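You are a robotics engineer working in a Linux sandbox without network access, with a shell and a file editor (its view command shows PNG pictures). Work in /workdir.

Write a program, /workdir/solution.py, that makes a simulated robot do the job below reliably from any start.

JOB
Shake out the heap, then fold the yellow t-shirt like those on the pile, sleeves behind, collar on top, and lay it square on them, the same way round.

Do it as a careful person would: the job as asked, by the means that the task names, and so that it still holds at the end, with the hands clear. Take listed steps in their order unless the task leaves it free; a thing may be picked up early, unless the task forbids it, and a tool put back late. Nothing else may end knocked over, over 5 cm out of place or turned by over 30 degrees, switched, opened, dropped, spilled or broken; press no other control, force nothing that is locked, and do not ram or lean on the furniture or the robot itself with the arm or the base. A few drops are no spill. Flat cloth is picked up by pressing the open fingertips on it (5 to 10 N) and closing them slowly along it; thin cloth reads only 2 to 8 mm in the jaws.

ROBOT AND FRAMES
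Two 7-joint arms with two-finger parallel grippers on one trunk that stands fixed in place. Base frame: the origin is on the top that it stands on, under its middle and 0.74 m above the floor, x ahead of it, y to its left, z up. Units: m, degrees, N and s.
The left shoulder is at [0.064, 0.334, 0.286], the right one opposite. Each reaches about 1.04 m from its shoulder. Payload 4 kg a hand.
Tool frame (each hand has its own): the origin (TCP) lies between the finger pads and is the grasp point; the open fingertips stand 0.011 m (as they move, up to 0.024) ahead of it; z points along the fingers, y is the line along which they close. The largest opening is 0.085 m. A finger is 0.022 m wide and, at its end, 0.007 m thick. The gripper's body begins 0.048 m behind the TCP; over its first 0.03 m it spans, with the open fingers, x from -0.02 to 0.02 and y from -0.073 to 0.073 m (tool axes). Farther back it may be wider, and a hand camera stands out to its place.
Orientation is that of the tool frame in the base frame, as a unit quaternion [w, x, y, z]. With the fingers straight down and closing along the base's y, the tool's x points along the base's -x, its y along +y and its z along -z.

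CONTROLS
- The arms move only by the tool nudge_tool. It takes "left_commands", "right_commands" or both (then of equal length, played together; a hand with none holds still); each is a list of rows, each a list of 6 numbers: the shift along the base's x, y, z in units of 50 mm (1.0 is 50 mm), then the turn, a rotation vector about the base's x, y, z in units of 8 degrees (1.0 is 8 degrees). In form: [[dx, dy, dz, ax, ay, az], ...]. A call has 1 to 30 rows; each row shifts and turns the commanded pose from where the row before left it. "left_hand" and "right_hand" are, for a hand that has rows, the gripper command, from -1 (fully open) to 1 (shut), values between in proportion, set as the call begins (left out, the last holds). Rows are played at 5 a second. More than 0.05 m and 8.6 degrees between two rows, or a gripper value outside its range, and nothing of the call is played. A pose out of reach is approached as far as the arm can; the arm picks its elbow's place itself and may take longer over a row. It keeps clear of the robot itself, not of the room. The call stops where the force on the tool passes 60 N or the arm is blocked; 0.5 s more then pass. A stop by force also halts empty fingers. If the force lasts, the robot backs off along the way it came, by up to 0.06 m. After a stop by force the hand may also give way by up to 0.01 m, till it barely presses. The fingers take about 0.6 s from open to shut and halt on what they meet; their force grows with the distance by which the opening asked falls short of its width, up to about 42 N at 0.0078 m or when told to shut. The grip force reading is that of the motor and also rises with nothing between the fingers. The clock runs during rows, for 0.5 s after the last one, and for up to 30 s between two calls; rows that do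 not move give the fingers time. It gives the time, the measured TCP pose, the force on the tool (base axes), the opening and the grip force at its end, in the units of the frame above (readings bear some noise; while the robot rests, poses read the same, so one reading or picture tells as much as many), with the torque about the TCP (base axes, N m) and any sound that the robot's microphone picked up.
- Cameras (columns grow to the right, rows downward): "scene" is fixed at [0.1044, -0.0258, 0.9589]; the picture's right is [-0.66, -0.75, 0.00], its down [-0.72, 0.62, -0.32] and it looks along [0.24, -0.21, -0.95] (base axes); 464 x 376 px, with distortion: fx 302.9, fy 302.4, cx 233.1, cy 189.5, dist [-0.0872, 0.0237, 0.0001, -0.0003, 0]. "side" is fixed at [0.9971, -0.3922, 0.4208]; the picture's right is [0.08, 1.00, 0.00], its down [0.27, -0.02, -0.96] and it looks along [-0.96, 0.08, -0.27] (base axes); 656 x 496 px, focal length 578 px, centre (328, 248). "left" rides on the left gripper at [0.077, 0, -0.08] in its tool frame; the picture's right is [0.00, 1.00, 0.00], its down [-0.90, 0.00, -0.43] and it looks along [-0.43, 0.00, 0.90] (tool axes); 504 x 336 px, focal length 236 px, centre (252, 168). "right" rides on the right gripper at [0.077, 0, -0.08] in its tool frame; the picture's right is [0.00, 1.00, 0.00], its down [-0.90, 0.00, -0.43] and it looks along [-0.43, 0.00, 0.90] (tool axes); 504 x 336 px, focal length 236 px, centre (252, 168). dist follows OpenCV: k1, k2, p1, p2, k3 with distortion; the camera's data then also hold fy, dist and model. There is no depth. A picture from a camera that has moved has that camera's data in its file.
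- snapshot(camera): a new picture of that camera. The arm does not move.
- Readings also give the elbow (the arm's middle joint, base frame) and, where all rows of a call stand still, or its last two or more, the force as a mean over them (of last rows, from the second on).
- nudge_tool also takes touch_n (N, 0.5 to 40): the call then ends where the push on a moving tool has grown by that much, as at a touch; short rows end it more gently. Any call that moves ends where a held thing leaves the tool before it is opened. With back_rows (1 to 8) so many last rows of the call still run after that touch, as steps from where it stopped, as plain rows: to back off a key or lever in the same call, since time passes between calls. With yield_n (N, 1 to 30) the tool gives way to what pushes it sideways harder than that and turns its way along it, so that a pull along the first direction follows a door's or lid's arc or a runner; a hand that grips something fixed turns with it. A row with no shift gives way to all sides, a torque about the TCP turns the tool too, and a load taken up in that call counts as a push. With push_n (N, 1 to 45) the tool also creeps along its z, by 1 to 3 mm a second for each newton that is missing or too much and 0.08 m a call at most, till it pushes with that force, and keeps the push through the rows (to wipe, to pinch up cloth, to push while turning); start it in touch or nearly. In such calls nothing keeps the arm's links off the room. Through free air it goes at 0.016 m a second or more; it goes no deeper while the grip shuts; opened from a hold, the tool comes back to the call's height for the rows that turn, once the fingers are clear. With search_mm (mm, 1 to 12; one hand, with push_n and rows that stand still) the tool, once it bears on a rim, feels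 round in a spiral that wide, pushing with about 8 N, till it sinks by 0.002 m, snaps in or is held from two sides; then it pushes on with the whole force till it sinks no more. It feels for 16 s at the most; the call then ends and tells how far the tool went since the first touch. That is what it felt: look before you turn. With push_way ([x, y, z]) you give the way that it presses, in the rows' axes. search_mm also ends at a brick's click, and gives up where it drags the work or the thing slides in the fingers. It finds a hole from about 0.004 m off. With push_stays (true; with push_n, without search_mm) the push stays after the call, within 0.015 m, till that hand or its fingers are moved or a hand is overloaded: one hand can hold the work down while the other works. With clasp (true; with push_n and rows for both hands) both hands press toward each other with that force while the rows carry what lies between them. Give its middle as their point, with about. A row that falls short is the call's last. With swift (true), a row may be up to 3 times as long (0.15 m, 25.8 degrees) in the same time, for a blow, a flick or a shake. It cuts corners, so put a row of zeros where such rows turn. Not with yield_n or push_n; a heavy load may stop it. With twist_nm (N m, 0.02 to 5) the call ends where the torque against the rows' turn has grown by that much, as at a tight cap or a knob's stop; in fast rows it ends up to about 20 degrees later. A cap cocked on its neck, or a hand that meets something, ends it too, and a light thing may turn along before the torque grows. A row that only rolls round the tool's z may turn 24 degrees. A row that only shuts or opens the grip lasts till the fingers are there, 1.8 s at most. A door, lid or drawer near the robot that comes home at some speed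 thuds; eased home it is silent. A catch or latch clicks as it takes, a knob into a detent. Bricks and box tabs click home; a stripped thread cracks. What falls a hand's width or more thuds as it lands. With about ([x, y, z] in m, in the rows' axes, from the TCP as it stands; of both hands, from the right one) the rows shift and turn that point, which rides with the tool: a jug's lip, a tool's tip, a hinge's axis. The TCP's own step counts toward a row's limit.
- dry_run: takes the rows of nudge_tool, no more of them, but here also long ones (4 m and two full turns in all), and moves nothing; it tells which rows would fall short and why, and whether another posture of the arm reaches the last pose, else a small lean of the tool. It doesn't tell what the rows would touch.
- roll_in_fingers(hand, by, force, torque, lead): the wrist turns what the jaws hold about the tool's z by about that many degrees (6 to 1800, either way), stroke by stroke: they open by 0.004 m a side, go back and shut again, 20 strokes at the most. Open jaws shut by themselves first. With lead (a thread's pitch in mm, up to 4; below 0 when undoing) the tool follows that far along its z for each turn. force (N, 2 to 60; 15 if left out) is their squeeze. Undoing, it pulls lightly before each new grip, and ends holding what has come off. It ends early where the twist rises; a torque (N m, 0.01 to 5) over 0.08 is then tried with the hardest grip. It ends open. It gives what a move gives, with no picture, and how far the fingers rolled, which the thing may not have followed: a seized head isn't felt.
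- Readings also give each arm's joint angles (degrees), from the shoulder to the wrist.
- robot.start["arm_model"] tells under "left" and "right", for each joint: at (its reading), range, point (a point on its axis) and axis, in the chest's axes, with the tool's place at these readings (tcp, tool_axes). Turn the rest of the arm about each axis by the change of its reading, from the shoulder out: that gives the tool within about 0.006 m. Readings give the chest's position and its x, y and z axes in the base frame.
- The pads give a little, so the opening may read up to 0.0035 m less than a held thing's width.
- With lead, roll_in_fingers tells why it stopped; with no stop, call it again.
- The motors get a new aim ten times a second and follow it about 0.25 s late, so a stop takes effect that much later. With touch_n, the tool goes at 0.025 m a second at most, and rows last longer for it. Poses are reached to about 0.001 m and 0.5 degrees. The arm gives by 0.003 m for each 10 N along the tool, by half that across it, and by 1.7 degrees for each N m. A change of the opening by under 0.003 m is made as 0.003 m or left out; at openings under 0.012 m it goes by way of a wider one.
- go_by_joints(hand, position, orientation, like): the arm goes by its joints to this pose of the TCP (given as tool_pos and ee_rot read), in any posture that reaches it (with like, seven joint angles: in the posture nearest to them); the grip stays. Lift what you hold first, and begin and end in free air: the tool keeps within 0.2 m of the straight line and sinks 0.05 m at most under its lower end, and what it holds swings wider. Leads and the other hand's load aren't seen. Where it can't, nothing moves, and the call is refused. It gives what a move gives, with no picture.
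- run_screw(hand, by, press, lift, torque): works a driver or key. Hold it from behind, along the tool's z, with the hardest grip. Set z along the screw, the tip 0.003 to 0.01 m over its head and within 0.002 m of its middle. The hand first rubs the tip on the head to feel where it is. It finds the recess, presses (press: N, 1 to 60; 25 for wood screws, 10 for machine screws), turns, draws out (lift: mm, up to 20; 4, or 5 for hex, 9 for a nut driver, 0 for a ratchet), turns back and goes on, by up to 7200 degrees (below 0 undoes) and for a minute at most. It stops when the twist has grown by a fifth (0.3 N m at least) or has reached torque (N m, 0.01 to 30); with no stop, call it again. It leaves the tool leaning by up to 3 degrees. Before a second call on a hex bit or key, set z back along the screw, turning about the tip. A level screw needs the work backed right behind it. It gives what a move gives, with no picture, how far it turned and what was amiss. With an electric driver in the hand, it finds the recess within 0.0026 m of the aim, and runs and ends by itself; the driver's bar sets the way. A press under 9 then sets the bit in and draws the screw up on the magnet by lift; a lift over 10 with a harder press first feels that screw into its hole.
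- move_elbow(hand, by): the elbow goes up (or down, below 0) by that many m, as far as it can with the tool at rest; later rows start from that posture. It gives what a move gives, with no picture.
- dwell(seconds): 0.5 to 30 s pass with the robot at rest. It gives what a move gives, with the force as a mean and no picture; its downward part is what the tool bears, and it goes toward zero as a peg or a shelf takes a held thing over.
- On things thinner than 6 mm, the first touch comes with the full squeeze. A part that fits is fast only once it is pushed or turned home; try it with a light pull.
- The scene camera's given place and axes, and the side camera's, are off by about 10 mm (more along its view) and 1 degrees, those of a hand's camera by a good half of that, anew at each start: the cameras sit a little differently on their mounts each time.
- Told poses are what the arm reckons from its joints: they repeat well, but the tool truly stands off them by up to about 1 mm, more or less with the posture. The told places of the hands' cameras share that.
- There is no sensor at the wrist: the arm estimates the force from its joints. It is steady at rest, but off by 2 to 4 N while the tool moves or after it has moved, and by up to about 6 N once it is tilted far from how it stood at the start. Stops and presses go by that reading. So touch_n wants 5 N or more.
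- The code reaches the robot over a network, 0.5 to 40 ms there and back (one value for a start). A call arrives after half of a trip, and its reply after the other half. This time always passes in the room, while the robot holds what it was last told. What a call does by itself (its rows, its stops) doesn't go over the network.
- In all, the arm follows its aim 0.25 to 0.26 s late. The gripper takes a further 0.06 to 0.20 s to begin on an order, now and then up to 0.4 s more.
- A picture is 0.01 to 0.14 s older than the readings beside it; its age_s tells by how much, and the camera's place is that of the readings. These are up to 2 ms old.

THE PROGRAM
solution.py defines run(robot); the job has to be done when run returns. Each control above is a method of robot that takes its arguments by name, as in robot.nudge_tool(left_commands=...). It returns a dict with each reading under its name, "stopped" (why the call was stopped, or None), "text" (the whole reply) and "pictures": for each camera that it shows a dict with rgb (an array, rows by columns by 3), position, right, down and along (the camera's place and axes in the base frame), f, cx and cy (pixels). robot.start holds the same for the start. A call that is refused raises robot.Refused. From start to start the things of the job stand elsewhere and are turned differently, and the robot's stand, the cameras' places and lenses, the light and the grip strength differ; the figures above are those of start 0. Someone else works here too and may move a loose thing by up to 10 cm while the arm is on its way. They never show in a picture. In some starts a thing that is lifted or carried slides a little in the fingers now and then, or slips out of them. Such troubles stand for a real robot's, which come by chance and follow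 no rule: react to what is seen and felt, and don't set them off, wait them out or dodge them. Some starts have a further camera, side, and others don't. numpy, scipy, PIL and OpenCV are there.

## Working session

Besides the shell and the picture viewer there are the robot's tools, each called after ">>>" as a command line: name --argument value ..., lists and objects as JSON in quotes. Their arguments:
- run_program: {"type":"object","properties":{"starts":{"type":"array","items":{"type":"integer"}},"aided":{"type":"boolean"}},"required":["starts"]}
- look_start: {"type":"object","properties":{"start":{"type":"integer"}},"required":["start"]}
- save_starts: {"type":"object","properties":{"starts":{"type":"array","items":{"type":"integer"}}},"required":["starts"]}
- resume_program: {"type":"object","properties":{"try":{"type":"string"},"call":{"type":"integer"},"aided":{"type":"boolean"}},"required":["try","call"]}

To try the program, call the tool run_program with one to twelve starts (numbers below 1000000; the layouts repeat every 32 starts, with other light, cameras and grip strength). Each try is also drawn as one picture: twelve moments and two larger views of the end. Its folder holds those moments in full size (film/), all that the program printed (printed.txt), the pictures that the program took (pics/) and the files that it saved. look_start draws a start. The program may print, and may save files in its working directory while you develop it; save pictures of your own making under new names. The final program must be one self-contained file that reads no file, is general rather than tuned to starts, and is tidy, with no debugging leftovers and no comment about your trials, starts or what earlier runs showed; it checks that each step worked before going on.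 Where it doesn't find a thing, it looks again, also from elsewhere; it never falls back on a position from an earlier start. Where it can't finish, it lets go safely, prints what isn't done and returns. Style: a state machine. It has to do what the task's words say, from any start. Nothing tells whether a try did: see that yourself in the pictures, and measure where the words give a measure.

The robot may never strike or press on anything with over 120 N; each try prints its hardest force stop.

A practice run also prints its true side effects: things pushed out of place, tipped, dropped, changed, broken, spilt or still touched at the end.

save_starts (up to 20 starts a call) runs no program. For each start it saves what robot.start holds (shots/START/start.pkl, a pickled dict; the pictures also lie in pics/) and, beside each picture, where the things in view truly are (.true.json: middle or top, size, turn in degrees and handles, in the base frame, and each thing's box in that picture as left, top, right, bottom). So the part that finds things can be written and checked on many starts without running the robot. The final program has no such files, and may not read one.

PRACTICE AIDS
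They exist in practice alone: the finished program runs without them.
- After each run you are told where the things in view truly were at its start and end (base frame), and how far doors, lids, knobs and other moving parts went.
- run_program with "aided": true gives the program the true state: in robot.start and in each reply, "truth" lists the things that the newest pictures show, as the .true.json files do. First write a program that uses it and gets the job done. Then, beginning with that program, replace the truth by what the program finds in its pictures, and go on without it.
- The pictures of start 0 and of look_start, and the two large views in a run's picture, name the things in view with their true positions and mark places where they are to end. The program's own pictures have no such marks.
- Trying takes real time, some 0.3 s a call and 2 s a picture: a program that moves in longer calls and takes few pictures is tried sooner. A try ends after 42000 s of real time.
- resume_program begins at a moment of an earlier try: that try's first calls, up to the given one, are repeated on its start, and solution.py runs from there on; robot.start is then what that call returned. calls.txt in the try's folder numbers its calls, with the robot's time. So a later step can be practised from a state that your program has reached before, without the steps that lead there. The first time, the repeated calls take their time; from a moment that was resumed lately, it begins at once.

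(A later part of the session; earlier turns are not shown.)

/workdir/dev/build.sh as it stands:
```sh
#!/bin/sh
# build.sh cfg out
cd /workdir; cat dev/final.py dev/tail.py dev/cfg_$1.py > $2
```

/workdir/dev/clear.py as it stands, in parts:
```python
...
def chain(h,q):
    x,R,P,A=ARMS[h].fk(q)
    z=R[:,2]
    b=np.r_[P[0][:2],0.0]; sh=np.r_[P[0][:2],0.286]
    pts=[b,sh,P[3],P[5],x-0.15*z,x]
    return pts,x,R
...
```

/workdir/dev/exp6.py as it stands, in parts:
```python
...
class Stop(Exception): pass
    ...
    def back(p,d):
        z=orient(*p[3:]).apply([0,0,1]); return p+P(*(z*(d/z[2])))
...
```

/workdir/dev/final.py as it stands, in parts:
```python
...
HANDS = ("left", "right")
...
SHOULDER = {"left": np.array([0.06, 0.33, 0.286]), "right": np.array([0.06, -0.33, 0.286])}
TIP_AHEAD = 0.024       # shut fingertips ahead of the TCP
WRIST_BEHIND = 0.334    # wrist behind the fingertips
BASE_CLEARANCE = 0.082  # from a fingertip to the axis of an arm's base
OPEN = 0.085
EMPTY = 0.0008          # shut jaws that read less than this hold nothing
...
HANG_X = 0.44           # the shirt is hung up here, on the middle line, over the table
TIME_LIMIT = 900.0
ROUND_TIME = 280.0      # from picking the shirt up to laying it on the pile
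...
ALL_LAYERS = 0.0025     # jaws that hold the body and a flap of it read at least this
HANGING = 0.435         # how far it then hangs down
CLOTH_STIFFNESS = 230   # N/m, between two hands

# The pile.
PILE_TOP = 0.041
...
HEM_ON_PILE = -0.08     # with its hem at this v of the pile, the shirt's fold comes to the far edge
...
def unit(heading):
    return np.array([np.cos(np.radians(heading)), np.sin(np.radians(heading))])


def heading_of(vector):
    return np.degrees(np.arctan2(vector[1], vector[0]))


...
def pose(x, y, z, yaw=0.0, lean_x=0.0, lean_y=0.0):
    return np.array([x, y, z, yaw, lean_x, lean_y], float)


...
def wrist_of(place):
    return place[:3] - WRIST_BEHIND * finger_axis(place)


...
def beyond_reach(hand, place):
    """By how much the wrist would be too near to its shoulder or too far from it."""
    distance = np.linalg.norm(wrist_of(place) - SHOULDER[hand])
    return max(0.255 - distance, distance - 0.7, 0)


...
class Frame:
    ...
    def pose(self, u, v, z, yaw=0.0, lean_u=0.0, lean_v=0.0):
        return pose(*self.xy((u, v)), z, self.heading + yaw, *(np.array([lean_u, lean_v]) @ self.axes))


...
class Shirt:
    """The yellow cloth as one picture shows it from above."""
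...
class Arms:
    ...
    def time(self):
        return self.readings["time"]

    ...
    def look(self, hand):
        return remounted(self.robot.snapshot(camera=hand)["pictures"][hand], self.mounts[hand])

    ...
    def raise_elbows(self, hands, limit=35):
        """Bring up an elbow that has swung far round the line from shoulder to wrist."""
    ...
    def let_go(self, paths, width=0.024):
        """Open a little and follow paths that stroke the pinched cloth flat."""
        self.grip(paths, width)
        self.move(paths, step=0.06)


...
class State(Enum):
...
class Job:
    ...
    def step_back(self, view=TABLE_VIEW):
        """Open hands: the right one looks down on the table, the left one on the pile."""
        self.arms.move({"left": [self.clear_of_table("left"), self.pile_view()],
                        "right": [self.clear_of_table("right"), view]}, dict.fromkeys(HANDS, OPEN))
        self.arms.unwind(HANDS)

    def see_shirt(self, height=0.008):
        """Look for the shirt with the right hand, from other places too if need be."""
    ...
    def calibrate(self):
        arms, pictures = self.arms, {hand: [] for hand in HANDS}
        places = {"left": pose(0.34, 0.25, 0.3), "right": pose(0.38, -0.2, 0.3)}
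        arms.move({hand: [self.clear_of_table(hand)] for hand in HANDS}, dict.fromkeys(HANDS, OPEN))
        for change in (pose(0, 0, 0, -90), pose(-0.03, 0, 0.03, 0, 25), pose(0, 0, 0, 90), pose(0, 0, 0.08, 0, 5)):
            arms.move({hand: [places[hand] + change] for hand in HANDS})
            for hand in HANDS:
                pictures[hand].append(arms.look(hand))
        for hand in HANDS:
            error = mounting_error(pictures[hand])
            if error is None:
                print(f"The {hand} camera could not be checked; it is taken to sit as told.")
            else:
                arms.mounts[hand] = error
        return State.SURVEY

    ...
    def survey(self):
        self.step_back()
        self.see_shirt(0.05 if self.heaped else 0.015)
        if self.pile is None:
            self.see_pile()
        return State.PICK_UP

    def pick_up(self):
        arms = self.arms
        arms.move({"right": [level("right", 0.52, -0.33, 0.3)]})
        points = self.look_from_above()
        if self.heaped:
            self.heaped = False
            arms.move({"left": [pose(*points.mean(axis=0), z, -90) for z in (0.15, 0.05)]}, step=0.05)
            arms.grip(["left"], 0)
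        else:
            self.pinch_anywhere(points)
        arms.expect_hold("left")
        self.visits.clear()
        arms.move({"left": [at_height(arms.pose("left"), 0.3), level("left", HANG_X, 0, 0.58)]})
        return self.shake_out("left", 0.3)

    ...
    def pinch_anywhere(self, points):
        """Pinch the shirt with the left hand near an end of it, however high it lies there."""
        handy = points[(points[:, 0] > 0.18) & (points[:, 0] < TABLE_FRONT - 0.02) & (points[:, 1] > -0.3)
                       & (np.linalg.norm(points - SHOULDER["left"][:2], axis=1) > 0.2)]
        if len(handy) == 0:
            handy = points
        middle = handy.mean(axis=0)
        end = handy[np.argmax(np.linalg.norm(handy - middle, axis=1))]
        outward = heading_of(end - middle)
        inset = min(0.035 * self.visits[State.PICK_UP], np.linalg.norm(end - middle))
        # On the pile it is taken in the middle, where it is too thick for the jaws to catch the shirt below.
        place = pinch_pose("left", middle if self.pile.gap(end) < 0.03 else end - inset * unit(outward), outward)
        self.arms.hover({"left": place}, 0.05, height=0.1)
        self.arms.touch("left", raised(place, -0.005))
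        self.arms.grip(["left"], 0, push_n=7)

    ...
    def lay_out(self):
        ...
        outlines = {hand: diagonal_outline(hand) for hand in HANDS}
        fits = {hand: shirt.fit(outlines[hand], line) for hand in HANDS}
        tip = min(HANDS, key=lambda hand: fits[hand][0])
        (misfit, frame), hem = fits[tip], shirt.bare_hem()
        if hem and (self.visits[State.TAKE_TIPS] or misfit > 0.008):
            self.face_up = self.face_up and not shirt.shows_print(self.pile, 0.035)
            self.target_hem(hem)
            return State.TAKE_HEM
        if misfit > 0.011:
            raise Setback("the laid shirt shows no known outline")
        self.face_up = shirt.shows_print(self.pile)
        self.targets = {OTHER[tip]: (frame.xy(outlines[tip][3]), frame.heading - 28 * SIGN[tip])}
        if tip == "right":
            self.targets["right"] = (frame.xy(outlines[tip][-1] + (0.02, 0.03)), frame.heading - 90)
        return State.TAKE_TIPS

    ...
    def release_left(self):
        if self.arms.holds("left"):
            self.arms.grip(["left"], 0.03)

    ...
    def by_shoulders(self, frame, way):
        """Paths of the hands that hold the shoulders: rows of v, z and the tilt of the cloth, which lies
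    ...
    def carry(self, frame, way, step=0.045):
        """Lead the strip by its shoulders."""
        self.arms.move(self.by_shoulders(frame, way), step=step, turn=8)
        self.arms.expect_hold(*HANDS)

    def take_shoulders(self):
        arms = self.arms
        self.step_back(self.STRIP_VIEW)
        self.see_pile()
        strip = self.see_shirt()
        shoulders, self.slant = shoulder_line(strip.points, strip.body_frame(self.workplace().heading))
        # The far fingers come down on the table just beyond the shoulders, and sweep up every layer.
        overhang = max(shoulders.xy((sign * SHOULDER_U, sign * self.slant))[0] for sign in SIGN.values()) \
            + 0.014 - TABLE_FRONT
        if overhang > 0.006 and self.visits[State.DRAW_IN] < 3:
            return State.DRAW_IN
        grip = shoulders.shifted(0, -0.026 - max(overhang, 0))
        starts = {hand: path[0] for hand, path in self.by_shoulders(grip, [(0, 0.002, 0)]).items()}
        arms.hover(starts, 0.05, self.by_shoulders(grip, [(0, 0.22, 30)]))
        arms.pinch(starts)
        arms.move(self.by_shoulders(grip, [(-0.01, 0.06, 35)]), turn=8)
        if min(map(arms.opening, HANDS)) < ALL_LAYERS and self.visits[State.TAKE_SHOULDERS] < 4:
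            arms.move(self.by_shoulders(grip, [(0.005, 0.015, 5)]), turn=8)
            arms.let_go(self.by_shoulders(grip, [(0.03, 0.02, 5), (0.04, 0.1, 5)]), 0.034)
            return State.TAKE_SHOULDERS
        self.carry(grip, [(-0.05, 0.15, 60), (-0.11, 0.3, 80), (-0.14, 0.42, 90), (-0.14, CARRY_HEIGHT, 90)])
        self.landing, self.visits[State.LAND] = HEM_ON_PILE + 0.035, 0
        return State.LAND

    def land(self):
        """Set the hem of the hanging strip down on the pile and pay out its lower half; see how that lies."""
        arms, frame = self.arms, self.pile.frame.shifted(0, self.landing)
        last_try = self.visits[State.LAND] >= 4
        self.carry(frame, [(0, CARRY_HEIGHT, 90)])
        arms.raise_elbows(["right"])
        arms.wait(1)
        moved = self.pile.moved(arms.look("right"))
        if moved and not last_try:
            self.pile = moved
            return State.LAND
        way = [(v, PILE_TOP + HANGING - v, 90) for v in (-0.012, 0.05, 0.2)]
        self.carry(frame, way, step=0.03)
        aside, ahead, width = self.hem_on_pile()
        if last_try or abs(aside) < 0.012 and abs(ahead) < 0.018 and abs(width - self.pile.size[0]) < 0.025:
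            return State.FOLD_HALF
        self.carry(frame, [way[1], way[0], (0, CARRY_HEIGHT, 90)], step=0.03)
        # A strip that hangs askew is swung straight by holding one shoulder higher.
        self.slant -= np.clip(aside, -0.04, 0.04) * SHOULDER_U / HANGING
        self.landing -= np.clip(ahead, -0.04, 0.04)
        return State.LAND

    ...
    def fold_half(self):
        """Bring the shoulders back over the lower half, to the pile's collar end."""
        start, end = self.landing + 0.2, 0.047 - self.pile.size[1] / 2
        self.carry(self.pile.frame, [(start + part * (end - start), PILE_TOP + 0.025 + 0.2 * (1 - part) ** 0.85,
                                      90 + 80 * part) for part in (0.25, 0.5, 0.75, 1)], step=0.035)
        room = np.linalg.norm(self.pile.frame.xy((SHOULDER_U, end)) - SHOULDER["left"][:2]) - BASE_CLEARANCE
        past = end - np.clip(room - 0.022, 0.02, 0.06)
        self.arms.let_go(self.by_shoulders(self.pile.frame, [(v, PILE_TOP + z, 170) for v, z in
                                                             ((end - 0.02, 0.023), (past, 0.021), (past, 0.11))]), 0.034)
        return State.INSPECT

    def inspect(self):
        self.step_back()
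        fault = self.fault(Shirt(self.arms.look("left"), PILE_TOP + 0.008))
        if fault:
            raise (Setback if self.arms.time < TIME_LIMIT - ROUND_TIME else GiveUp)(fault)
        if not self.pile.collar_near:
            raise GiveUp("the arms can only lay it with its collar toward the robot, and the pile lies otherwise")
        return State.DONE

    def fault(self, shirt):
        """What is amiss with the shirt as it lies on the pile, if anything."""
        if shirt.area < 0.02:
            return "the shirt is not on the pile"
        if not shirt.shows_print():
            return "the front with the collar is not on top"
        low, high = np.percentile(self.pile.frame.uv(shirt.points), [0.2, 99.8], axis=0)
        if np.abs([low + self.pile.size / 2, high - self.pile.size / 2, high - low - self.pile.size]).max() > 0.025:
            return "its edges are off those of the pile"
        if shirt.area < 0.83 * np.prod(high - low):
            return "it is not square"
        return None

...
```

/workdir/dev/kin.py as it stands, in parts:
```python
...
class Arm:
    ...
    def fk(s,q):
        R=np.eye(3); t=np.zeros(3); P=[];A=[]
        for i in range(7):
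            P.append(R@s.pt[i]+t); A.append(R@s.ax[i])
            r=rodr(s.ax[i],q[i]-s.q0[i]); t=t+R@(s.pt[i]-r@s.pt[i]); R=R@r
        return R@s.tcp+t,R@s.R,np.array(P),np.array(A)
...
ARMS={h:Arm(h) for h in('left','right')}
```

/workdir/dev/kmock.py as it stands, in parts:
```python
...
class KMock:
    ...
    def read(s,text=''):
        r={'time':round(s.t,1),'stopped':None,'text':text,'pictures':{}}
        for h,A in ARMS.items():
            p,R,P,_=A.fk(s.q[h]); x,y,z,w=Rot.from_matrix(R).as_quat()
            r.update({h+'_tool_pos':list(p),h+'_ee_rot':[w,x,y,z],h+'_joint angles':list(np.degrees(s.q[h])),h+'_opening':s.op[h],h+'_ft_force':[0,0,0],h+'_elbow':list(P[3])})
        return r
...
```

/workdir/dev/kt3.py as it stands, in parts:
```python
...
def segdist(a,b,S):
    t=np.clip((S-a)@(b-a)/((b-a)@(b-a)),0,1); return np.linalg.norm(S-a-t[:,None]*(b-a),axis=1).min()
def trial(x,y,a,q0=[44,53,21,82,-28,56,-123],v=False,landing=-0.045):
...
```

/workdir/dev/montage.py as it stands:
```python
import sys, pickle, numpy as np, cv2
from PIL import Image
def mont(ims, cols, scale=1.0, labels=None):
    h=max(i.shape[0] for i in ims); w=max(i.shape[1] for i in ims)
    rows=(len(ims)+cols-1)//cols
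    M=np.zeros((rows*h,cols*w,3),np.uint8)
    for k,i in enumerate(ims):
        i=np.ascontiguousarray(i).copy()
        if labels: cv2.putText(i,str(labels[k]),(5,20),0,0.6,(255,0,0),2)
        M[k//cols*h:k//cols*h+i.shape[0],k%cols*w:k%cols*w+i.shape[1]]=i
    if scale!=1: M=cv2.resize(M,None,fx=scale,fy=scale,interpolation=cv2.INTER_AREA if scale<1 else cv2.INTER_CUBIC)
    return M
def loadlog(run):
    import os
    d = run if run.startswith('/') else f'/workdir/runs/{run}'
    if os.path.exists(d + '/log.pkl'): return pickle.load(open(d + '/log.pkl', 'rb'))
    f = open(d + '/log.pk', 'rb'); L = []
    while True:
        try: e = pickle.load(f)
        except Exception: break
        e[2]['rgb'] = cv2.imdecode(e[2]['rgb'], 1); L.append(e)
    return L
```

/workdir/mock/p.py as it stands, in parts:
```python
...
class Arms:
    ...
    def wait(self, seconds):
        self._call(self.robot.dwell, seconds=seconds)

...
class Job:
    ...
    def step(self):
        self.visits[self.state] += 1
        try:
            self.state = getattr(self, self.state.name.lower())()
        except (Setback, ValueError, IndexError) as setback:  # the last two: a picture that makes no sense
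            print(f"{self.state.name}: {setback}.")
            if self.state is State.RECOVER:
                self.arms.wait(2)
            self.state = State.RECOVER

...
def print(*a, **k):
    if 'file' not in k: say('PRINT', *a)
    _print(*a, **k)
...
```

```bash
cd /workdir; grep -A5 -E "^(184|186|189|190|191) (LAND|RECOV)" runs/024_start42/log.txt | cut -c1-260 | head -40;  grep -A2 -E "^(292|294) (LAND|RECOV)" runs/024_start53/log.txt | cut -c1-200; grep -A4 -E "^(254|259) (INS|SUR)" runs/024_start48/log.txt | cut -c1-300
```

```text
184 LAND nudge 10  t 213.2 real 2636 stop None
      l [0.212, 0.384, 0.513] [119, 33, -2] 0.0036 [3.7, 0.7, -1.2] [-138, 45, -170, 93, 23, 101, -142] e [-0.17, 0.52, 0.58]
      r [0.293, 0.242, 0.506] [119, -25, 37] 0.0036 [-1.2, -1.1, -2.3] [27, 42, -68, 37, 7, 89, 45] e [0.31, -0.21, 0.6]
185 snap side w idx 93
      truth [[0.248, 0.3, 0.063], [0.191, 0.335, 0.072], [0.2, 0.309, 0.399], [0.221, 0.235, 0.403]] [0.252, 0.312, 0.534] 0.08 0.542
186 LAND elbow 0  t 215.4 real 2664 stop None
      l [0.212, 0.385, 0.513] [119, 33, -2] 0.0036 [3.7, 0.7, -1.2] [-138, 45, -170, 93, 23, 101, -142] e [-0.17, 0.52, 0.58]
      r [0.293, 0.242, 0.506] [119, -25, 37] 0.0036 [-1.2, 0.0, -1.6] [37, 34, -24, 38, -28, 92, 58] e [0.25, -0.19, 0.63]
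187 LAND dwell 0  t 216.9 real 2682 stop None
      l [0.212, 0.385, 0.513] [119, 33, -2] 0.0036 [3.7, 0.7, -1.2] [-138, 45, -170, 93, 23, 101, -142] e [-0.17, 0.52, 0.58]
      r [0.293, 0.242, 0.506] [119, -25, 37] 0.0036 [-1.2, -0.1, -1.6] [37, 34, -24, 38, -28, 92, 58] e [0.25, -0.19, 0.63]
--
189 LAND nudge 12  t 218.7 real 2704 stop stopped in row 3 (left hand): the arm was blocked (forearm on something outside); the commanded pose is now the measured one
      l [0.206, 0.38, 0.494] [119, 33, -2] 0.0036 [2.0, 1.1, 0.6] [-136, 47, -172, 97, 23, 100, -144] e [-0.18, 0.53, 0.57]
      r [0.28, 0.239, 0.489] [119, -23, 33] 0.0036 [0.8, 0.0, -1.8] [40, 34, -23, 39, -24, 92, 57] e [0.24, -0.19, 0.64]
      # the left forearm leant on something, up to 36 N
      # hardest press of base, trunk or arm so far: 34 N
      # stops so far: 1
--
191 RECOVER nudge 1 right_hand=0.29 t 220.6 real 2723 stop None
      l [0.206, 0.38, 0.494] [119, 33, -2] 0.0036 [2.0, 1.1, 0.2] [-137, 47, -172, 97, 23, 100, -144] e [-0.18, 0.53, 0.57]
      r [0.279, 0.24, 0.487] [119, -23, 33] 0.0304 [1.6, 0.6, -1.3] [40, 34, -23, 39, -24, 92, 57] e [0.24, -0.19, 0.64]
      # hardest press of base, trunk or arm so far: 34 N
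      # stops so far: 1
192 snap side w idx 96
292 LAND nudge 9  t 293.3 real 3662 stop None
      l [0.233, 0.352, 0.513] [91, 28, -17] 0.0031 [-0.1, -5.8, -0.6] [28, -41, 21, 92, 1, 96, -99] e [-0.18, 0.46, 0.61]
      r [0.238, 0.188, 0.507] [92, -4, 24] 0.0035 [-0.7, 0.6, 0.6] [37, 28, -60, 44, 19, 95, 9] e [0.22, -0.22, 0.66]
--
294 LAND elbow 0  t 295.1 real 3679 stop None
      l [0.234, 0.352, 0.513] [91, 28, -17] 0.0031 [-0.3, -5.7, -0.6] [28, -40, 21, 92, 1, 96, -99] e [-0.18, 0.46, 0.61]
      r [0.238, 0.188, 0.507] [92, -4, 24] 0.0035 [-0.7, 1.4, 2.0] [46, 23, -34, 44, 3, 94, 17] e [0.18, -0.22, 0.67]
254 INSPECT nudge 7 left_hand=-1 right_hand=-1 t 260.1 real 3257 stop stopped in row 3 (left hand): the arm was blocked (arm near the robot's body); the commanded pose is now the measured one
      l [0.19, 0.409, 0.18] [57, -4, -2] 0.0852 [-1.3, 0.9, 0.2] [94, -66, 43, 138, 34, 98, -125] e [0.1, 0.71, 0.46]
      r [0.173, 0.18, 0.184] [98, 0, 16] 0.0852 [0.2, -0.9, 0.1] [63, 24, -17, 99, 5, 42, 18] e [0.14, -0.18, 0.67]
      # stops so far: 1
      # stopped in row 3 (left hand): the arm was blocked (arm near the robot's body); the commanded pose is now the measured one
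--
259 SURVEY nudge 7 left_hand=-1 right_hand=-1 t 264.2 real 3261 stop stopped in row 3 (left hand): the arm was blocked (arm near the robot's body); the commanded pose is now the measured one
      l [0.194, 0.408, 0.187] [55, -3, -2] 0.0848 [-0.6, -0.2, 1.8] [94, -65, 42, 137, 34, 98, -122] e [0.09, 0.71, 0.47]
      r [0.179, 0.162, 0.192] [94, 0, 15] 0.0852 [-0.8, 0.6, -0.3] [62, 22, -16, 100, 4, 44, 16] e [0.14, -0.19, 0.68]
      # stops so far: 2
      # stopped in row 3 (left hand): the arm was blocked (arm near the robot's body); the commanded pose is now the measured one
```

```bash
cd /workdir; for r in $(ls runs | grep -E "^0(2[0-4])_"); do echo "$r $(grep -h -m1 'pile \[' runs/$r/log.txt)"; grep -h -E "hem_on_pile|shoulder_line" runs/$r/log.txt | sed 's/np.float64//g; s/array//' | cut -c1-100; done; cat dev/cfg_real.py; cat dev/endv.py
```

```text
020_start12       pile [0.391, 0.222, 0.031] 7.0
   > shoulder_line ('[0.521, -0.115] -2.4', (-0.0))
021_start12       pile [0.391, 0.222, 0.031] 7.0
   > shoulder_line ('[0.522, -0.118] -4.1', (-0.0011))
   > hem_on_pile (([ 0.013, -0.005]), (0.198))
   > hem_on_pile (([-0.002,  0.006]), (0.198))
022_start12       pile [0.391, 0.222, 0.031] 7.0
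   > shoulder_line ('[0.52, -0.116] -3.6', (-0.0006))
   > hem_on_pile (([0.021, 0.002]), (0.198))
   > hem_on_pile (([-0.003,  0.   ]), (0.202))
023_start12       pile [0.391, 0.222, 0.031] 7.0
   > shoulder_line ('[0.521, -0.116] -3.6', (0.0003))
   > hem_on_pile (([0.009, 0.008, 0.194]), 'slant', (0.0003))
024_start39       pile [0.312, 0.324, 0.031] 9.0
   > shoulder_line ('[0.509, -0.072] 2.3', (0.0039))
   > hem_on_pile (([0.009, 0.013, 0.203]), 'slant', (0.0039))
024_start40       pile [0.349, 0.23, 0.031] 3.0
   > shoulder_line ('[0.512, -0.101] -1.6', (-0.0))
   > shoulder_line ('[0.519, -0.099] -0.6', (0.0002))
   > hem_on_pile (([ 0.016, -0.006,  0.177]), 'slant', (0.0002))
   > hem_on_pile (([0.005, 0.007, 0.173]), 'slant', (-0.0028))
   > hem_on_pile (([ 0.   , -0.   ,  0.176]), 'slant', (-0.0038))
   > hem_on_pile (([0.003, 0.001, 0.17 ]), 'slant', (-0.0038))
024_start42       pile [0.29, 0.334, 0.031] 29.0
   > shoulder_line ('[0.519, -0.082] 3.9', (0.0039))
   > shoulder_line ('[0.522, -0.079] 2.8', (-0.0025))
   > shoulder_line ('[0.529, -0.081] 1.2', (-0.0035))
   > shoulder_line ('[0.516, -0.097] -0.5', (-0.0006))
   > hem_on_pile (([ 0.021, -0.003,  0.207]), 'slant', (-0.0006))
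   > hem_on_pile (([ 0.011, -0.   ,  0.206]), 'slant', (-0.0045))
024_start46       pile [0.332, 0.31, 0.031] -20.0
   > shoulder_line ('[0.52, -0.061] 3.2', (-0.008))
   > hem_on_pile (([ 0.013, -0.005,  0.211]), 'slant', (-0.008))
   > hem_on_pile (([ 0.005, -0.005,  0.203]), 'slant', (-0.0105))
024_start48       pile [0.298, 0.267, 0.031] -14.0
   > shoulder_line ('[0.514, -0.069] 2.3', (0.0029))
   > hem_on_pile (([-0.004,  0.015,  0.187]), 'slant', (0.0029))
   > hem_on_pile (([-0.001, -0.011,  0.191]), 'slant', (0.0037))
024_start49       pile [0.309, 0.288, 0.031] 4.0
   > shoulder_line ('[0.522, -0.095] 3.1', (-0.0))
   > hem_on_pile (([0.009, 0.003, 0.21 ]), 'slant', (-0.0))
024_start53       pile [0.28, 0.27, 0.031] 1.0
   > shoulder_line ('[0.508, -0.081] -2.3', (0.0029))
   > hem_on_pile (([ 0.002, -0.003,  0.2  ]), 'slant', (0.0029))
024_start56       pile [0.319, 0.283, 0.031] -16.0
   > shoulder_line ('[0.522, -0.093] 2.1', (-0.0034))
   > shoulder_line ('[0.53, -0.09] 2.2', (-0.0032))
   > hem_on_pile (([ 0.017, -0.009,  0.192]), 'slant', (-0.0032))
   > hem_on_pile (([0.012, 0.003, 0.189]), 'slant', (-0.0064))
   > hem_on_pile (([0.005, 0.005, 0.192]), 'slant', (-0.0087))
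def WATCH(state, k): return state.name not in ('CALIBRATE', 'SURVEY', 'INSPECT') and 'push_n' not in k
def HALT(job): return _time.time() - job.arms.robot.t0 > 16500 and job.state.value < State.FOLD_LEFT.value
def SETUP(job): pass
"""endv.py run ... : the last INSPECT picture in the true pile's frame, with its rectangle"""
import sys; sys.path.insert(0,'/workdir/dev')
from montage import *
import final as F
ims=[];lab=[]; ppm=1500; H=0.165
for run in sys.argv[1:]:
    run,_,sel=run.partition(':'); L=loadlog(run)
    idx=[int(i) for i in sel.split(',')] if sel else [i for i,l in enumerate(L) if l[0]=='INSPECT' and l[1]=='left'][-1:]
    for i in idx:
        pic=L[i][2]; t=[t for l in L[:i+1] for t in l[3] or [] if 'blue t' in t['name']][-1]; fr=F.Frame(t['centre'][:2],t['yaw']-90)
        z=0.05 if L[i][0].startswith('INSPECT') else 0.032
        u,v=np.meshgrid(np.arange(H,-H,-1/ppm),np.arange(H,-H,-1/ppm)); P=fr.xy(np.dstack([u,v])); c,r=F.project(pic,np.dstack([P,np.full(u.shape,z)]))
        im=cv2.remap(pic['rgb'],c.astype(np.float32),r.astype(np.float32),cv2.INTER_CUBIC)
        for m,col in((0,(255,0,0)),(0.025,(0,255,255)),(-0.025,(0,255,255))):
            a,b=0.1075+m,0.122+m; cv2.rectangle(im,(int((H-a)*ppm),int((H-b)*ppm)),(int((H+a)*ppm),int((H+b)*ppm)),col,1)
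        ims.append(im); lab.append(f'{run} {i}')
        if z==0.05:
            uv=fr.uv(F.Shirt(pic,z).points); e=np.percentile(uv,[0.2,99.8],axis=0); rf,size=F.rectangle(F.Shirt(pic,z).points,fr.heading)
            y=[t for t in L[i][3] if 'yellow t' in t['name']][0]
            print(run,'edges off (near,far,right,left)',np.round([e[0,1]+.122,e[1,1]-.122,e[0,0]+.1075,e[1,0]-.1075],3),'size',size.round(3),'turn %.1f'%(rf.heading-fr.heading),'neck',fr.uv(np.array(y['neck'])).round(3),'top',y['top_z'],'mid',fr.uv(np.array(y['centre'])).round(3))
Image.fromarray(mont(ims,4,1,lab)).save('/workdir/view/a.png')
```

```bash
cd /workdir; python3 - <<'E'
p='dev/final.py'; s=open(p).read()
def rep(a,b):
    global s
    assert s.count(a)==1,(s.count(a),a); s=s.replace(a,b)
rep('''WRIST_BEHIND = 0.334    # wrist behind the fingertips
''','''WRIST_BEHIND = 0.334    # wrist behind the fingertips
WRIST_LEAST_X = 0.11    # with the wrist farther back, the elbow can swing into what stands behind the table
''')
rep('TIME_LIMIT = 900.0','TIME_LIMIT = 1500.0')
rep('''    """By how much the wrist would be too near to its shoulder or too far from it."""
    distance = np.linalg.norm(wrist_of(place) - SHOULDER[hand])
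    return max(0.255 - distance, distance - 0.7, 0)
''','''    """By how much the wrist would be too near to its shoulder, too far from it, or too far back."""
    wrist = wrist_of(place)
    distance = np.linalg.norm(wrist - SHOULDER[hand])
    return max(0.255 - distance, distance - 0.7, WRIST_LEAST_X - wrist[0], 0)
''')
rep('''HANGING = 0.435         # how far it then hangs down
''','''HANGING = 0.435         # how far it then hangs down
PLUMB_SLANT = -0.002    # it hangs plumb with its left shoulder this much above the middle between the two
''')
rep('''        self.landing, self.visits[State.LAND] = HEM_ON_PILE + 0.035, 0
''','''        self.slant += PLUMB_SLANT
        self.landing, self.visits[State.LAND] = HEM_ON_PILE + 0.035, 0
''')
rep('''abs(ahead) < 0.018 and abs(width - self.pile.size[0]) < 0.025:''','''abs(ahead) < 0.018 and -0.05 < width - self.pile.size[0] < 0.025:''')
rep('''        self.step_back()
        self.see_shirt(0.05 if self.heaped else 0.015)
''','''        self.step_back()
        if self.visits[State.FOLD_HALF] and not self.fault():
            return State.INSPECT
        self.see_shirt(0.05 if self.heaped else 0.015)
''')
rep('''        """Pinch the shirt with the left hand near an end of it, however high it lies there."""''',
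'''        """Pinch the shirt with the left hand near a far corner of it, however high it lies there. Where its
        farthest point is on the hem, the corner on the other side is a sleeve."""''')
rep('''        end = handy[np.argmax(np.linalg.norm(handy - middle, axis=1))]
        outward = heading_of(end - middle)
''','''        end = handy[np.argmax(handy @ unit(45 if handy[np.argmax(handy[:, 0]), 1] < middle[1] else -45))]
        outward = heading_of(end - middle)
''')
rep('''        if misfit > 0.011:
            raise Setback''','''        if misfit > 0.011:
            if self.visits[State.LAY_OUT] > 1:
                self.release_left()     # hand over hand, the same grips may come round again: begin with another
            raise Setback''')
rep('''        start, end = self.landing + 0.2, 0.047 - self.pile.size[1] / 2
        self.carry(''','''        start, end = self.landing + 0.2, 0.047 - self.pile.size[1] / 2
        self.arms.raise_elbows(HANDS)
        self.carry(''')
rep('''        self.arms.let_go(self.by_shoulders(self.pile.frame, [(v, PILE_TOP + z, 170) for v, z in
                                                             ((end - 0.02, 0.023), (past, 0.021), (past, 0.11))]), 0.034)
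''','''        way = [(v, PILE_TOP + z, 170) for v, z in ((end - 0.02, 0.023), (past, 0.021), (past, 0.11), (0.02, 0.2))]
        self.arms.let_go(self.by_shoulders(self.pile.frame, way), 0.034)
''')
rep('''        fault = self.fault(Shirt(self.arms.look("left"), PILE_TOP + 0.008))
''','''        fault = self.fault()
''')
rep('''    def fault(self, shirt):
        """What is amiss with the shirt as it lies on the pile, if anything."""
''','''    def fault(self):
        """What the left hand sees amiss with the shirt on the pile, if anything."""
        shirt = Shirt(self.arms.look("left"), PILE_TOP + 0.008)
''')
rep('''        arms = self.arms
        if not any(map(arms.holds, HANDS)):
''','''        arms = self.arms
        arms.raise_elbows(HANDS)
        if not any(map(arms.holds, HANDS)):
''')
rep('''pose(-0.03, 0, 0.03, 0, 25)''','''pose(-0.01, 0, 0.03, 0, 25)''')
open(p,'w').write(s)
E
cat >> dev/kt3.py <<'E'
E
python3 - <<'E'
import sys; sys.argv=['x']; sys.path.insert(0,'/workdir/dev')
import kt3
for p in [(0.29,0.334,29),(0.28,0.27,1),(0.275,0.369,7),(0.276,0.348,10),(0.284,0.364,14),(0.296,0.205,7),(0.298,0.267,-14),(0.312,0.324,9),(0.344,0.289,-18),(0.332,0.31,-20),(0.39,0.22,7),(0.275,0.37,-20),(0.275,0.37,29),(0.275,0.3,29),(0.28,0.2,29),(0.28,0.2,-20),(0.395,0.37,29),(0.395,0.37,-20)]:
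    print(p,*kt3.trial(*p))
kt3.trial(0.29,0.334,29,v=True);kt3.trial(0.275,0.369,7,v=True)
E
```

```text
(0.29, 0.334, 29) ok {'ex': -0.132, 'j6': 111.0, 'j6r': 112.0, 'up': 0.131, 'arms': 0.167} []
(0.28, 0.27, 1) ok {'ex': -0.095, 'j6': 105.0, 'j6r': 103.0, 'up': 0.133, 'arms': 0.167} []
(0.275, 0.369, 7) ok {'ex': -0.117, 'j6': 114.0, 'j6r': 103.0, 'up': 0.145, 'arms': 0.117} []
(0.276, 0.348, 10) ok {'ex': -0.122, 'j6': 112.0, 'j6r': 103.0, 'up': 0.133, 'arms': 0.143} []
(0.284, 0.364, 14) ok {'ex': -0.132, 'j6': 114.0, 'j6r': 103.0, 'up': 0.135, 'arms': 0.146} []
(0.296, 0.205, 7) ok {'ex': -0.084, 'j6': 99.0, 'j6r': 103.0, 'up': 0.133, 'arms': 0.167} []
(0.298, 0.267, -14) ok {'ex': -0.083, 'j6': 98.0, 'j6r': 103.0, 'up': 0.152, 'arms': 0.149} []
(0.312, 0.324, 9) ok {'ex': -0.101, 'j6': 103.0, 'j6r': 103.0, 'up': 0.14, 'arms': 0.167} []
(0.344, 0.289, -18) ok {'ex': -0.058, 'j6': 97.0, 'j6r': 103.0, 'up': 0.212, 'arms': 0.158} []
(0.332, 0.31, -20) ok {'ex': -0.065, 'j6': 100.0, 'j6r': 103.0, 'up': 0.215, 'arms': 0.134} []
(0.39, 0.22, 7) ok {'ex': -0.079, 'j6': 85.0, 'j6r': 103.0, 'up': 0.203, 'arms': 0.167} []
(0.275, 0.37, -20) ok {'ex': -0.074, 'j6': 111.0, 'j6r': 103.0, 'up': 0.211, 'arms': 0.063} []
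(0.275, 0.37, 29) ok {'ex': -0.135, 'j6': 116.0, 'j6r': 111.0, 'up': 0.133, 'arms': 0.167} [(12.4, 'SHORT right 0.01')]
(0.275, 0.3, 29) ok {'ex': -0.125, 'j6': 112.0, 'j6r': 103.0, 'up': 0.124, 'arms': 0.167} []
(0.28, 0.2, 29) ok {'ex': -0.092, 'j6': 105.0, 'j6r': 111.0, 'up': 0.15, 'arms': 0.167} [(18.3, 'SHORT left 0.01')]
(0.28, 0.2, -20) ok {'ex': -0.068, 'j6': 94.0, 'j6r': 105.0, 'up': 0.143, 'arms': 0.167} []
(0.395, 0.37, 29) a hand did not get where it was sent {'ex': -0.124, 'j6': 91.0, 'j6r': 107.0, 'up': 0.305, 'arms': 0.167} [(7.5, 'SHORT right 0.02'), (12.4, 'SHORT right 0.10'), (13.5, 'SHORT right 0.10')]
(0.395, 0.37, -20) ok {'ex': -0.025, 'j6': 102.0, 'j6r': 103.0, 'up': 0.286, 'arms': 0.167} []
   [ 50   0   0 104  -9  -2] [0.31 0.1  0.53] [  43   55   20   77  -26   60 -119]
   [ 36   1  51  86  27 -20] [0.04 0.37 0.7 ] [  61   -6    6   81   11   74 -141]
   [ 21  38  51 119  17 -11] [-0.1   0.54  0.61] [  50  -39   21   85   14  111 -143]
   [ 21  38  51 119  17 -11] [-0.1   0.54  0.61] [  50  -39   21   85   14  111 -143]
   [ 21  38  51 119  17 -11] [-0.1   0.54  0.61] [  50  -39   21   85   14  111 -143]
   [ 39  48  28 119   9 -16] [0.03 0.64 0.56] [  83  -49   74  102   33   82 -131]
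   [ 39  48  28 119   9 -16] [0.11 0.38 0.7 ] [122 -10 165 101 -16  75 -71]
   [ 39  48  28 119   9 -16] [0.11 0.38 0.7 ] [122 -10 165 101 -16  75 -71]
   [ 19  37   7 101 -15 -12] [0.18 0.42 0.68] [134 -21 164 143   5  36 -76]
   [ 19  37   7 101 -15 -12] [0.18 0.42 0.68] [134 -21 164 143   5  36 -76]
   [ 27  42  24 101  -2  -5] [0.05 0.28 0.7 ] [125   7 161 121  -5  70 -64]
   [30 33 34  0 11  0] [-0.06  0.23  0.68] [147  21 166 113  -9  77  21]
   [30 33 34  0 11  0] [-0.06  0.23  0.68] [147  21 166 113  -9  77  21]
   [ 50   0   0 104  -9  -2] [0.31 0.1  0.53] [  43   55   20   77  -26   60 -119]
   [ 36   1  51  86  27 -20] [0.04 0.37 0.7 ] [  61   -6    6   81   11   74 -141]
   [ 22  44  51  97  18 -16] [-0.09  0.58  0.58] [  58  -45   30   80   19  114 -116]
   [ 22  44  51  97  18 -16] [-0.09  0.58  0.58] [  58  -45   30   80   19  114 -116]
   [ 22  44  51  97  18 -16] [-0.09  0.58  0.58] [  58  -45   30   80   19  114 -116]
   [ 42  47  28  97   2 -18] [0.11 0.66 0.54] [  97  -53   78   92   36   91 -114]
   [ 42  47  28  97   2 -18] [0.16 0.4  0.69] [136 -17 173  91 -14  81 -57]
   [ 19  44   7  79 -10  -4] [0.16 0.41 0.69] [134 -17 175 143   9  31 -46]
   [ 19  44   7  79 -10  -4] [0.16 0.41 0.69] [134 -17 175 143   9  31 -46]
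   [28 45 24 79 -4 -4] [0.07 0.31 0.71] [126   1 161 116  -1  70 -43]
   [30 37 34  0 11  0] [-0.04  0.22  0.68] [137  21 167 113 -10  78  31]
```

```bash
cd /workdir; cat dev/clear.py; python3 - <<'E'
import sys; sys.argv=['x']; sys.path.insert(0,'/workdir/dev')
from kt3 import *
def up(q):
    q=np.radians(q); pts,p,Q=chain('left',q); e=ARMS['left'].fk(q)[2][3]; S=np.array([0.06,0.33,0.286])
    a=[segdist(S,e,np.array([p-k*Q[:,2]])) for k in (0.0,0.05,0.1,0.15,0.2,0.25)]
    b=[segdist(S*[1,1,0],S,np.array([p-k*Q[:,2]])) for k in (0.0,0.05,0.1,0.15,0.2)]
    return np.round(a,3),np.round(b,3)
for n,q in [('48 blocked',[94,-66,43,138,34,98,-125]),('48 before',[100,-62,47,144,36,88,-133]),('48 fold',[112,-45,98,144,54,54,-116]),('48 last',[96,-63,42,135,33,98,-119]),('39',[79,-45,61,143,31,73,-123]),('39f',[102,-62,83,144,57,72,-142]),('42',[111,7,149,143,-5,57,-59]),('53',[-16,-5,-2,142,-1,57,-60])]: print(n,*up(q))
E
sed -n '/^252 FOLD/,/^254/p' runs/024_start48/log.txt | cut -c1-200; grep -B1 -A3 "^25[01] FOLD" runs/024_start48/log.txt | cut -c1-200
```

```text
import sys; sys.path.insert(0,'/workdir/dev')
from kin import *
def chain(h,q):
    x,R,P,A=ARMS[h].fk(q)
    z=R[:,2]
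    b=np.r_[P[0][:2],0.0]; sh=np.r_[P[0][:2],0.286]
    pts=[b,sh,P[3],P[5],x-0.15*z,x]
    return pts,x,R
def samp(pts,n=12): return np.array([a+(b-a)*t for a,b in zip(pts,pts[1:]) for t in np.linspace(0,1,n)])
NM=['base','upper','fore','wrist','grip']
def clearance(ql,qr):
    a,_,_=chain('left',ql); b,_,_=chain('right',qr); A,B=samp(a),samp(b)
    D=np.linalg.norm(A[:,None]-B[None],axis=2); i,j=np.unravel_index(D.argmin(),D.shape)
    return D.min(),NM[i//12],NM[j//12]
if __name__=='__main__':
    import re,glob
    for h in ARMS: print(h,np.round(ARMS[h].fk(ARMS[h].q0)[2],3).tolist(),np.round(ARMS[h].tcp,3),np.degrees(ARMS[h].lim).round().tolist())
    for f in sorted(glob.glob('/workdir/runs/006*/log.txt')):
        L=open(f).read().split('\n'); print(f)
        for i,l in enumerate(L):
            if l.startswith('      l ['):
                q=[np.radians(eval(x[x.rindex('['):])) for x in (l,L[i+1])]
                d=clearance(*q)
                if d[0]<0.25: print('  ',L[i-1][:30],np.round(d[0],3),d[1:],l[8:32],L[i+1][8:32],[x for x in L[i+2:i+4] if '#' in x])
48 blocked [0.167 0.143 0.131 0.133 0.149 0.175] [0.152 0.157 0.162 0.178 0.205]
48 before [0.177 0.15  0.132 0.126 0.135 0.155] [0.138 0.142 0.145 0.154 0.177]
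48 fold [0.272 0.244 0.224 0.209 0.198 0.192] [0.186 0.194 0.202 0.209 0.217]
48 last [0.163 0.144 0.137 0.143 0.161 0.188] [0.158 0.161 0.169 0.189 0.219]
39 [0.164 0.143 0.137 0.141 0.152 0.169] [0.12  0.129 0.138 0.152 0.178]
39f [0.266 0.237 0.213 0.195 0.184 0.182] [0.18  0.188 0.197 0.205 0.214]
42 [0.157 0.137 0.133 0.145 0.16  0.175] [0.109 0.12  0.132 0.147 0.174]
53 [0.151 0.131 0.127 0.141 0.158 0.174] [0.103 0.115 0.127 0.143 0.172]
252 FOLD_HALF nudge 4  t 259.1 real 3255 stop None
      l [0.187, 0.38, 0.152] [59, -4, -2] 0.0341 [-2.4, -0.4, -0.8] [100, -62, 47, 144, 36, 88, -133] e [0.13, 0.69, 0.49]
      r [0.155, 0.219, 0.15] [100, 0, 17] 0.0341 [0.4, 0.6, 1.5] [68, 31, -15, 95, 7, 39, 15] e [0.14, -0.13, 0.65]
253 snap side w idx 131
      truth [[0.206, 0.26, 0.044], [0.221, 0.331, 0.044], [0.319, 0.304, 0.06], [0.268, 0.205, 0.054]] [0.202, 0.3, 0.047] 0.28 0.081
STATE INSPECT t 259.1 face_up False span 0.306 grabs 4
254 INSPECT nudge 7 left_hand=-1 right_hand=-1 t 260.1 real 3257 stop stopped in row 3 (left hand): the arm was blocked (arm near the robot's body); the commanded pose is now the measured one
      truth [[0.206, 0.256, 0.044], [0.217, 0.335, 0.05], [0.316, 0.307, 0.062], [0.265, 0.205, 0.054]] [0.229, 0.295, 0.089] 0.26 0.096
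250 FOLD_HALF nudge 1 left_hand=0.2 right_hand=0.2 t 256.2 real 3237 stop None
      l [0.245, 0.366, 0.066] [58, -8, -1] 0.0341 [-0.3, 0.7, 2.0] [112, -45, 98, 144, 54, 54, -116] e [0.18, 0.6, 0.59]
      r [0.213, 0.204, 0.065] [100, 0, 16] 0.0341 [1.1, 0.1, 1.9] [61, 39, -15, 100, 9, 27, 21] e [0.19, -0.1, 0.61]
251 snap side w idx 130
```

```bash
cd /workdir; python3 - <<'E'
p='dev/final.py'; s=open(p).read()
def rep(a,b):
    global s
    assert s.count(a)==1,(s.count(a),a); s=s.replace(a,b)
rep('''            if self.state is State.RECOVER:
                self.arms.wait(2)
''','')
rep('''        arms = self.arms
        arms.raise_elbows(HANDS)
        if not any''','''        arms = self.arms
        arms.wait(1)
        arms.raise_elbows(HANDS)
        if not any''')
open(p,'w').write(s)
E
awk 'length>120{print FILENAME": "FNR": "length}' dev/final.py; python3 -m pyflakes dev/final.py 2>&1 | head; cat dev/cfg_mock.py; nproc
sh dev/build.sh mock mock/p.py; cd mock; (timeout 560 python3 ../dev/mock.py /workdir/mock/p.py 3 heap m3 2>&1 | tail -8 | cut -c1-400)
```

```text
python3.13: No module named pyflakes
WATCH = lambda state, k: False
HALT = lambda job: job.seen.count('RECOVER') > int(os.environ.get('REC', 0))
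def SETUP(job):
    job.heaped = False
    exec(os.environ.get('DO', ''))
2
INSPECT: its edges are off those of the pile.
halted at RECOVER
m3 sim 193 real 215 x -0.126 0.117 (-.122 .122) y -0.148 0.157 (.1075) z 0.001 0.063 neck [-0.096  0.003  0.042]
[(27.9, 'ARMS 0.11 grip grip'), (29.8, 'ARMS 0.11 grip grip'), (116.3, 'OWNBASE right'), (184.3, 'SHORT left 0.00')]
```

```bash
cd /workdir; cp dev/final.py dev/final_v8.py; cat > dev/cfg_real.py <<'E'
def WATCH(state, k): return False
def HALT(job): return _time.time() - job.arms.robot.t0 > 21000 and job.state.value < State.FOLD_LEFT.value
def SETUP(job): pass
E
sh dev/build.sh real solution.py; python3 -c "import ast;ast.parse(open('solution.py').read())"
```

```text
(no output)
```

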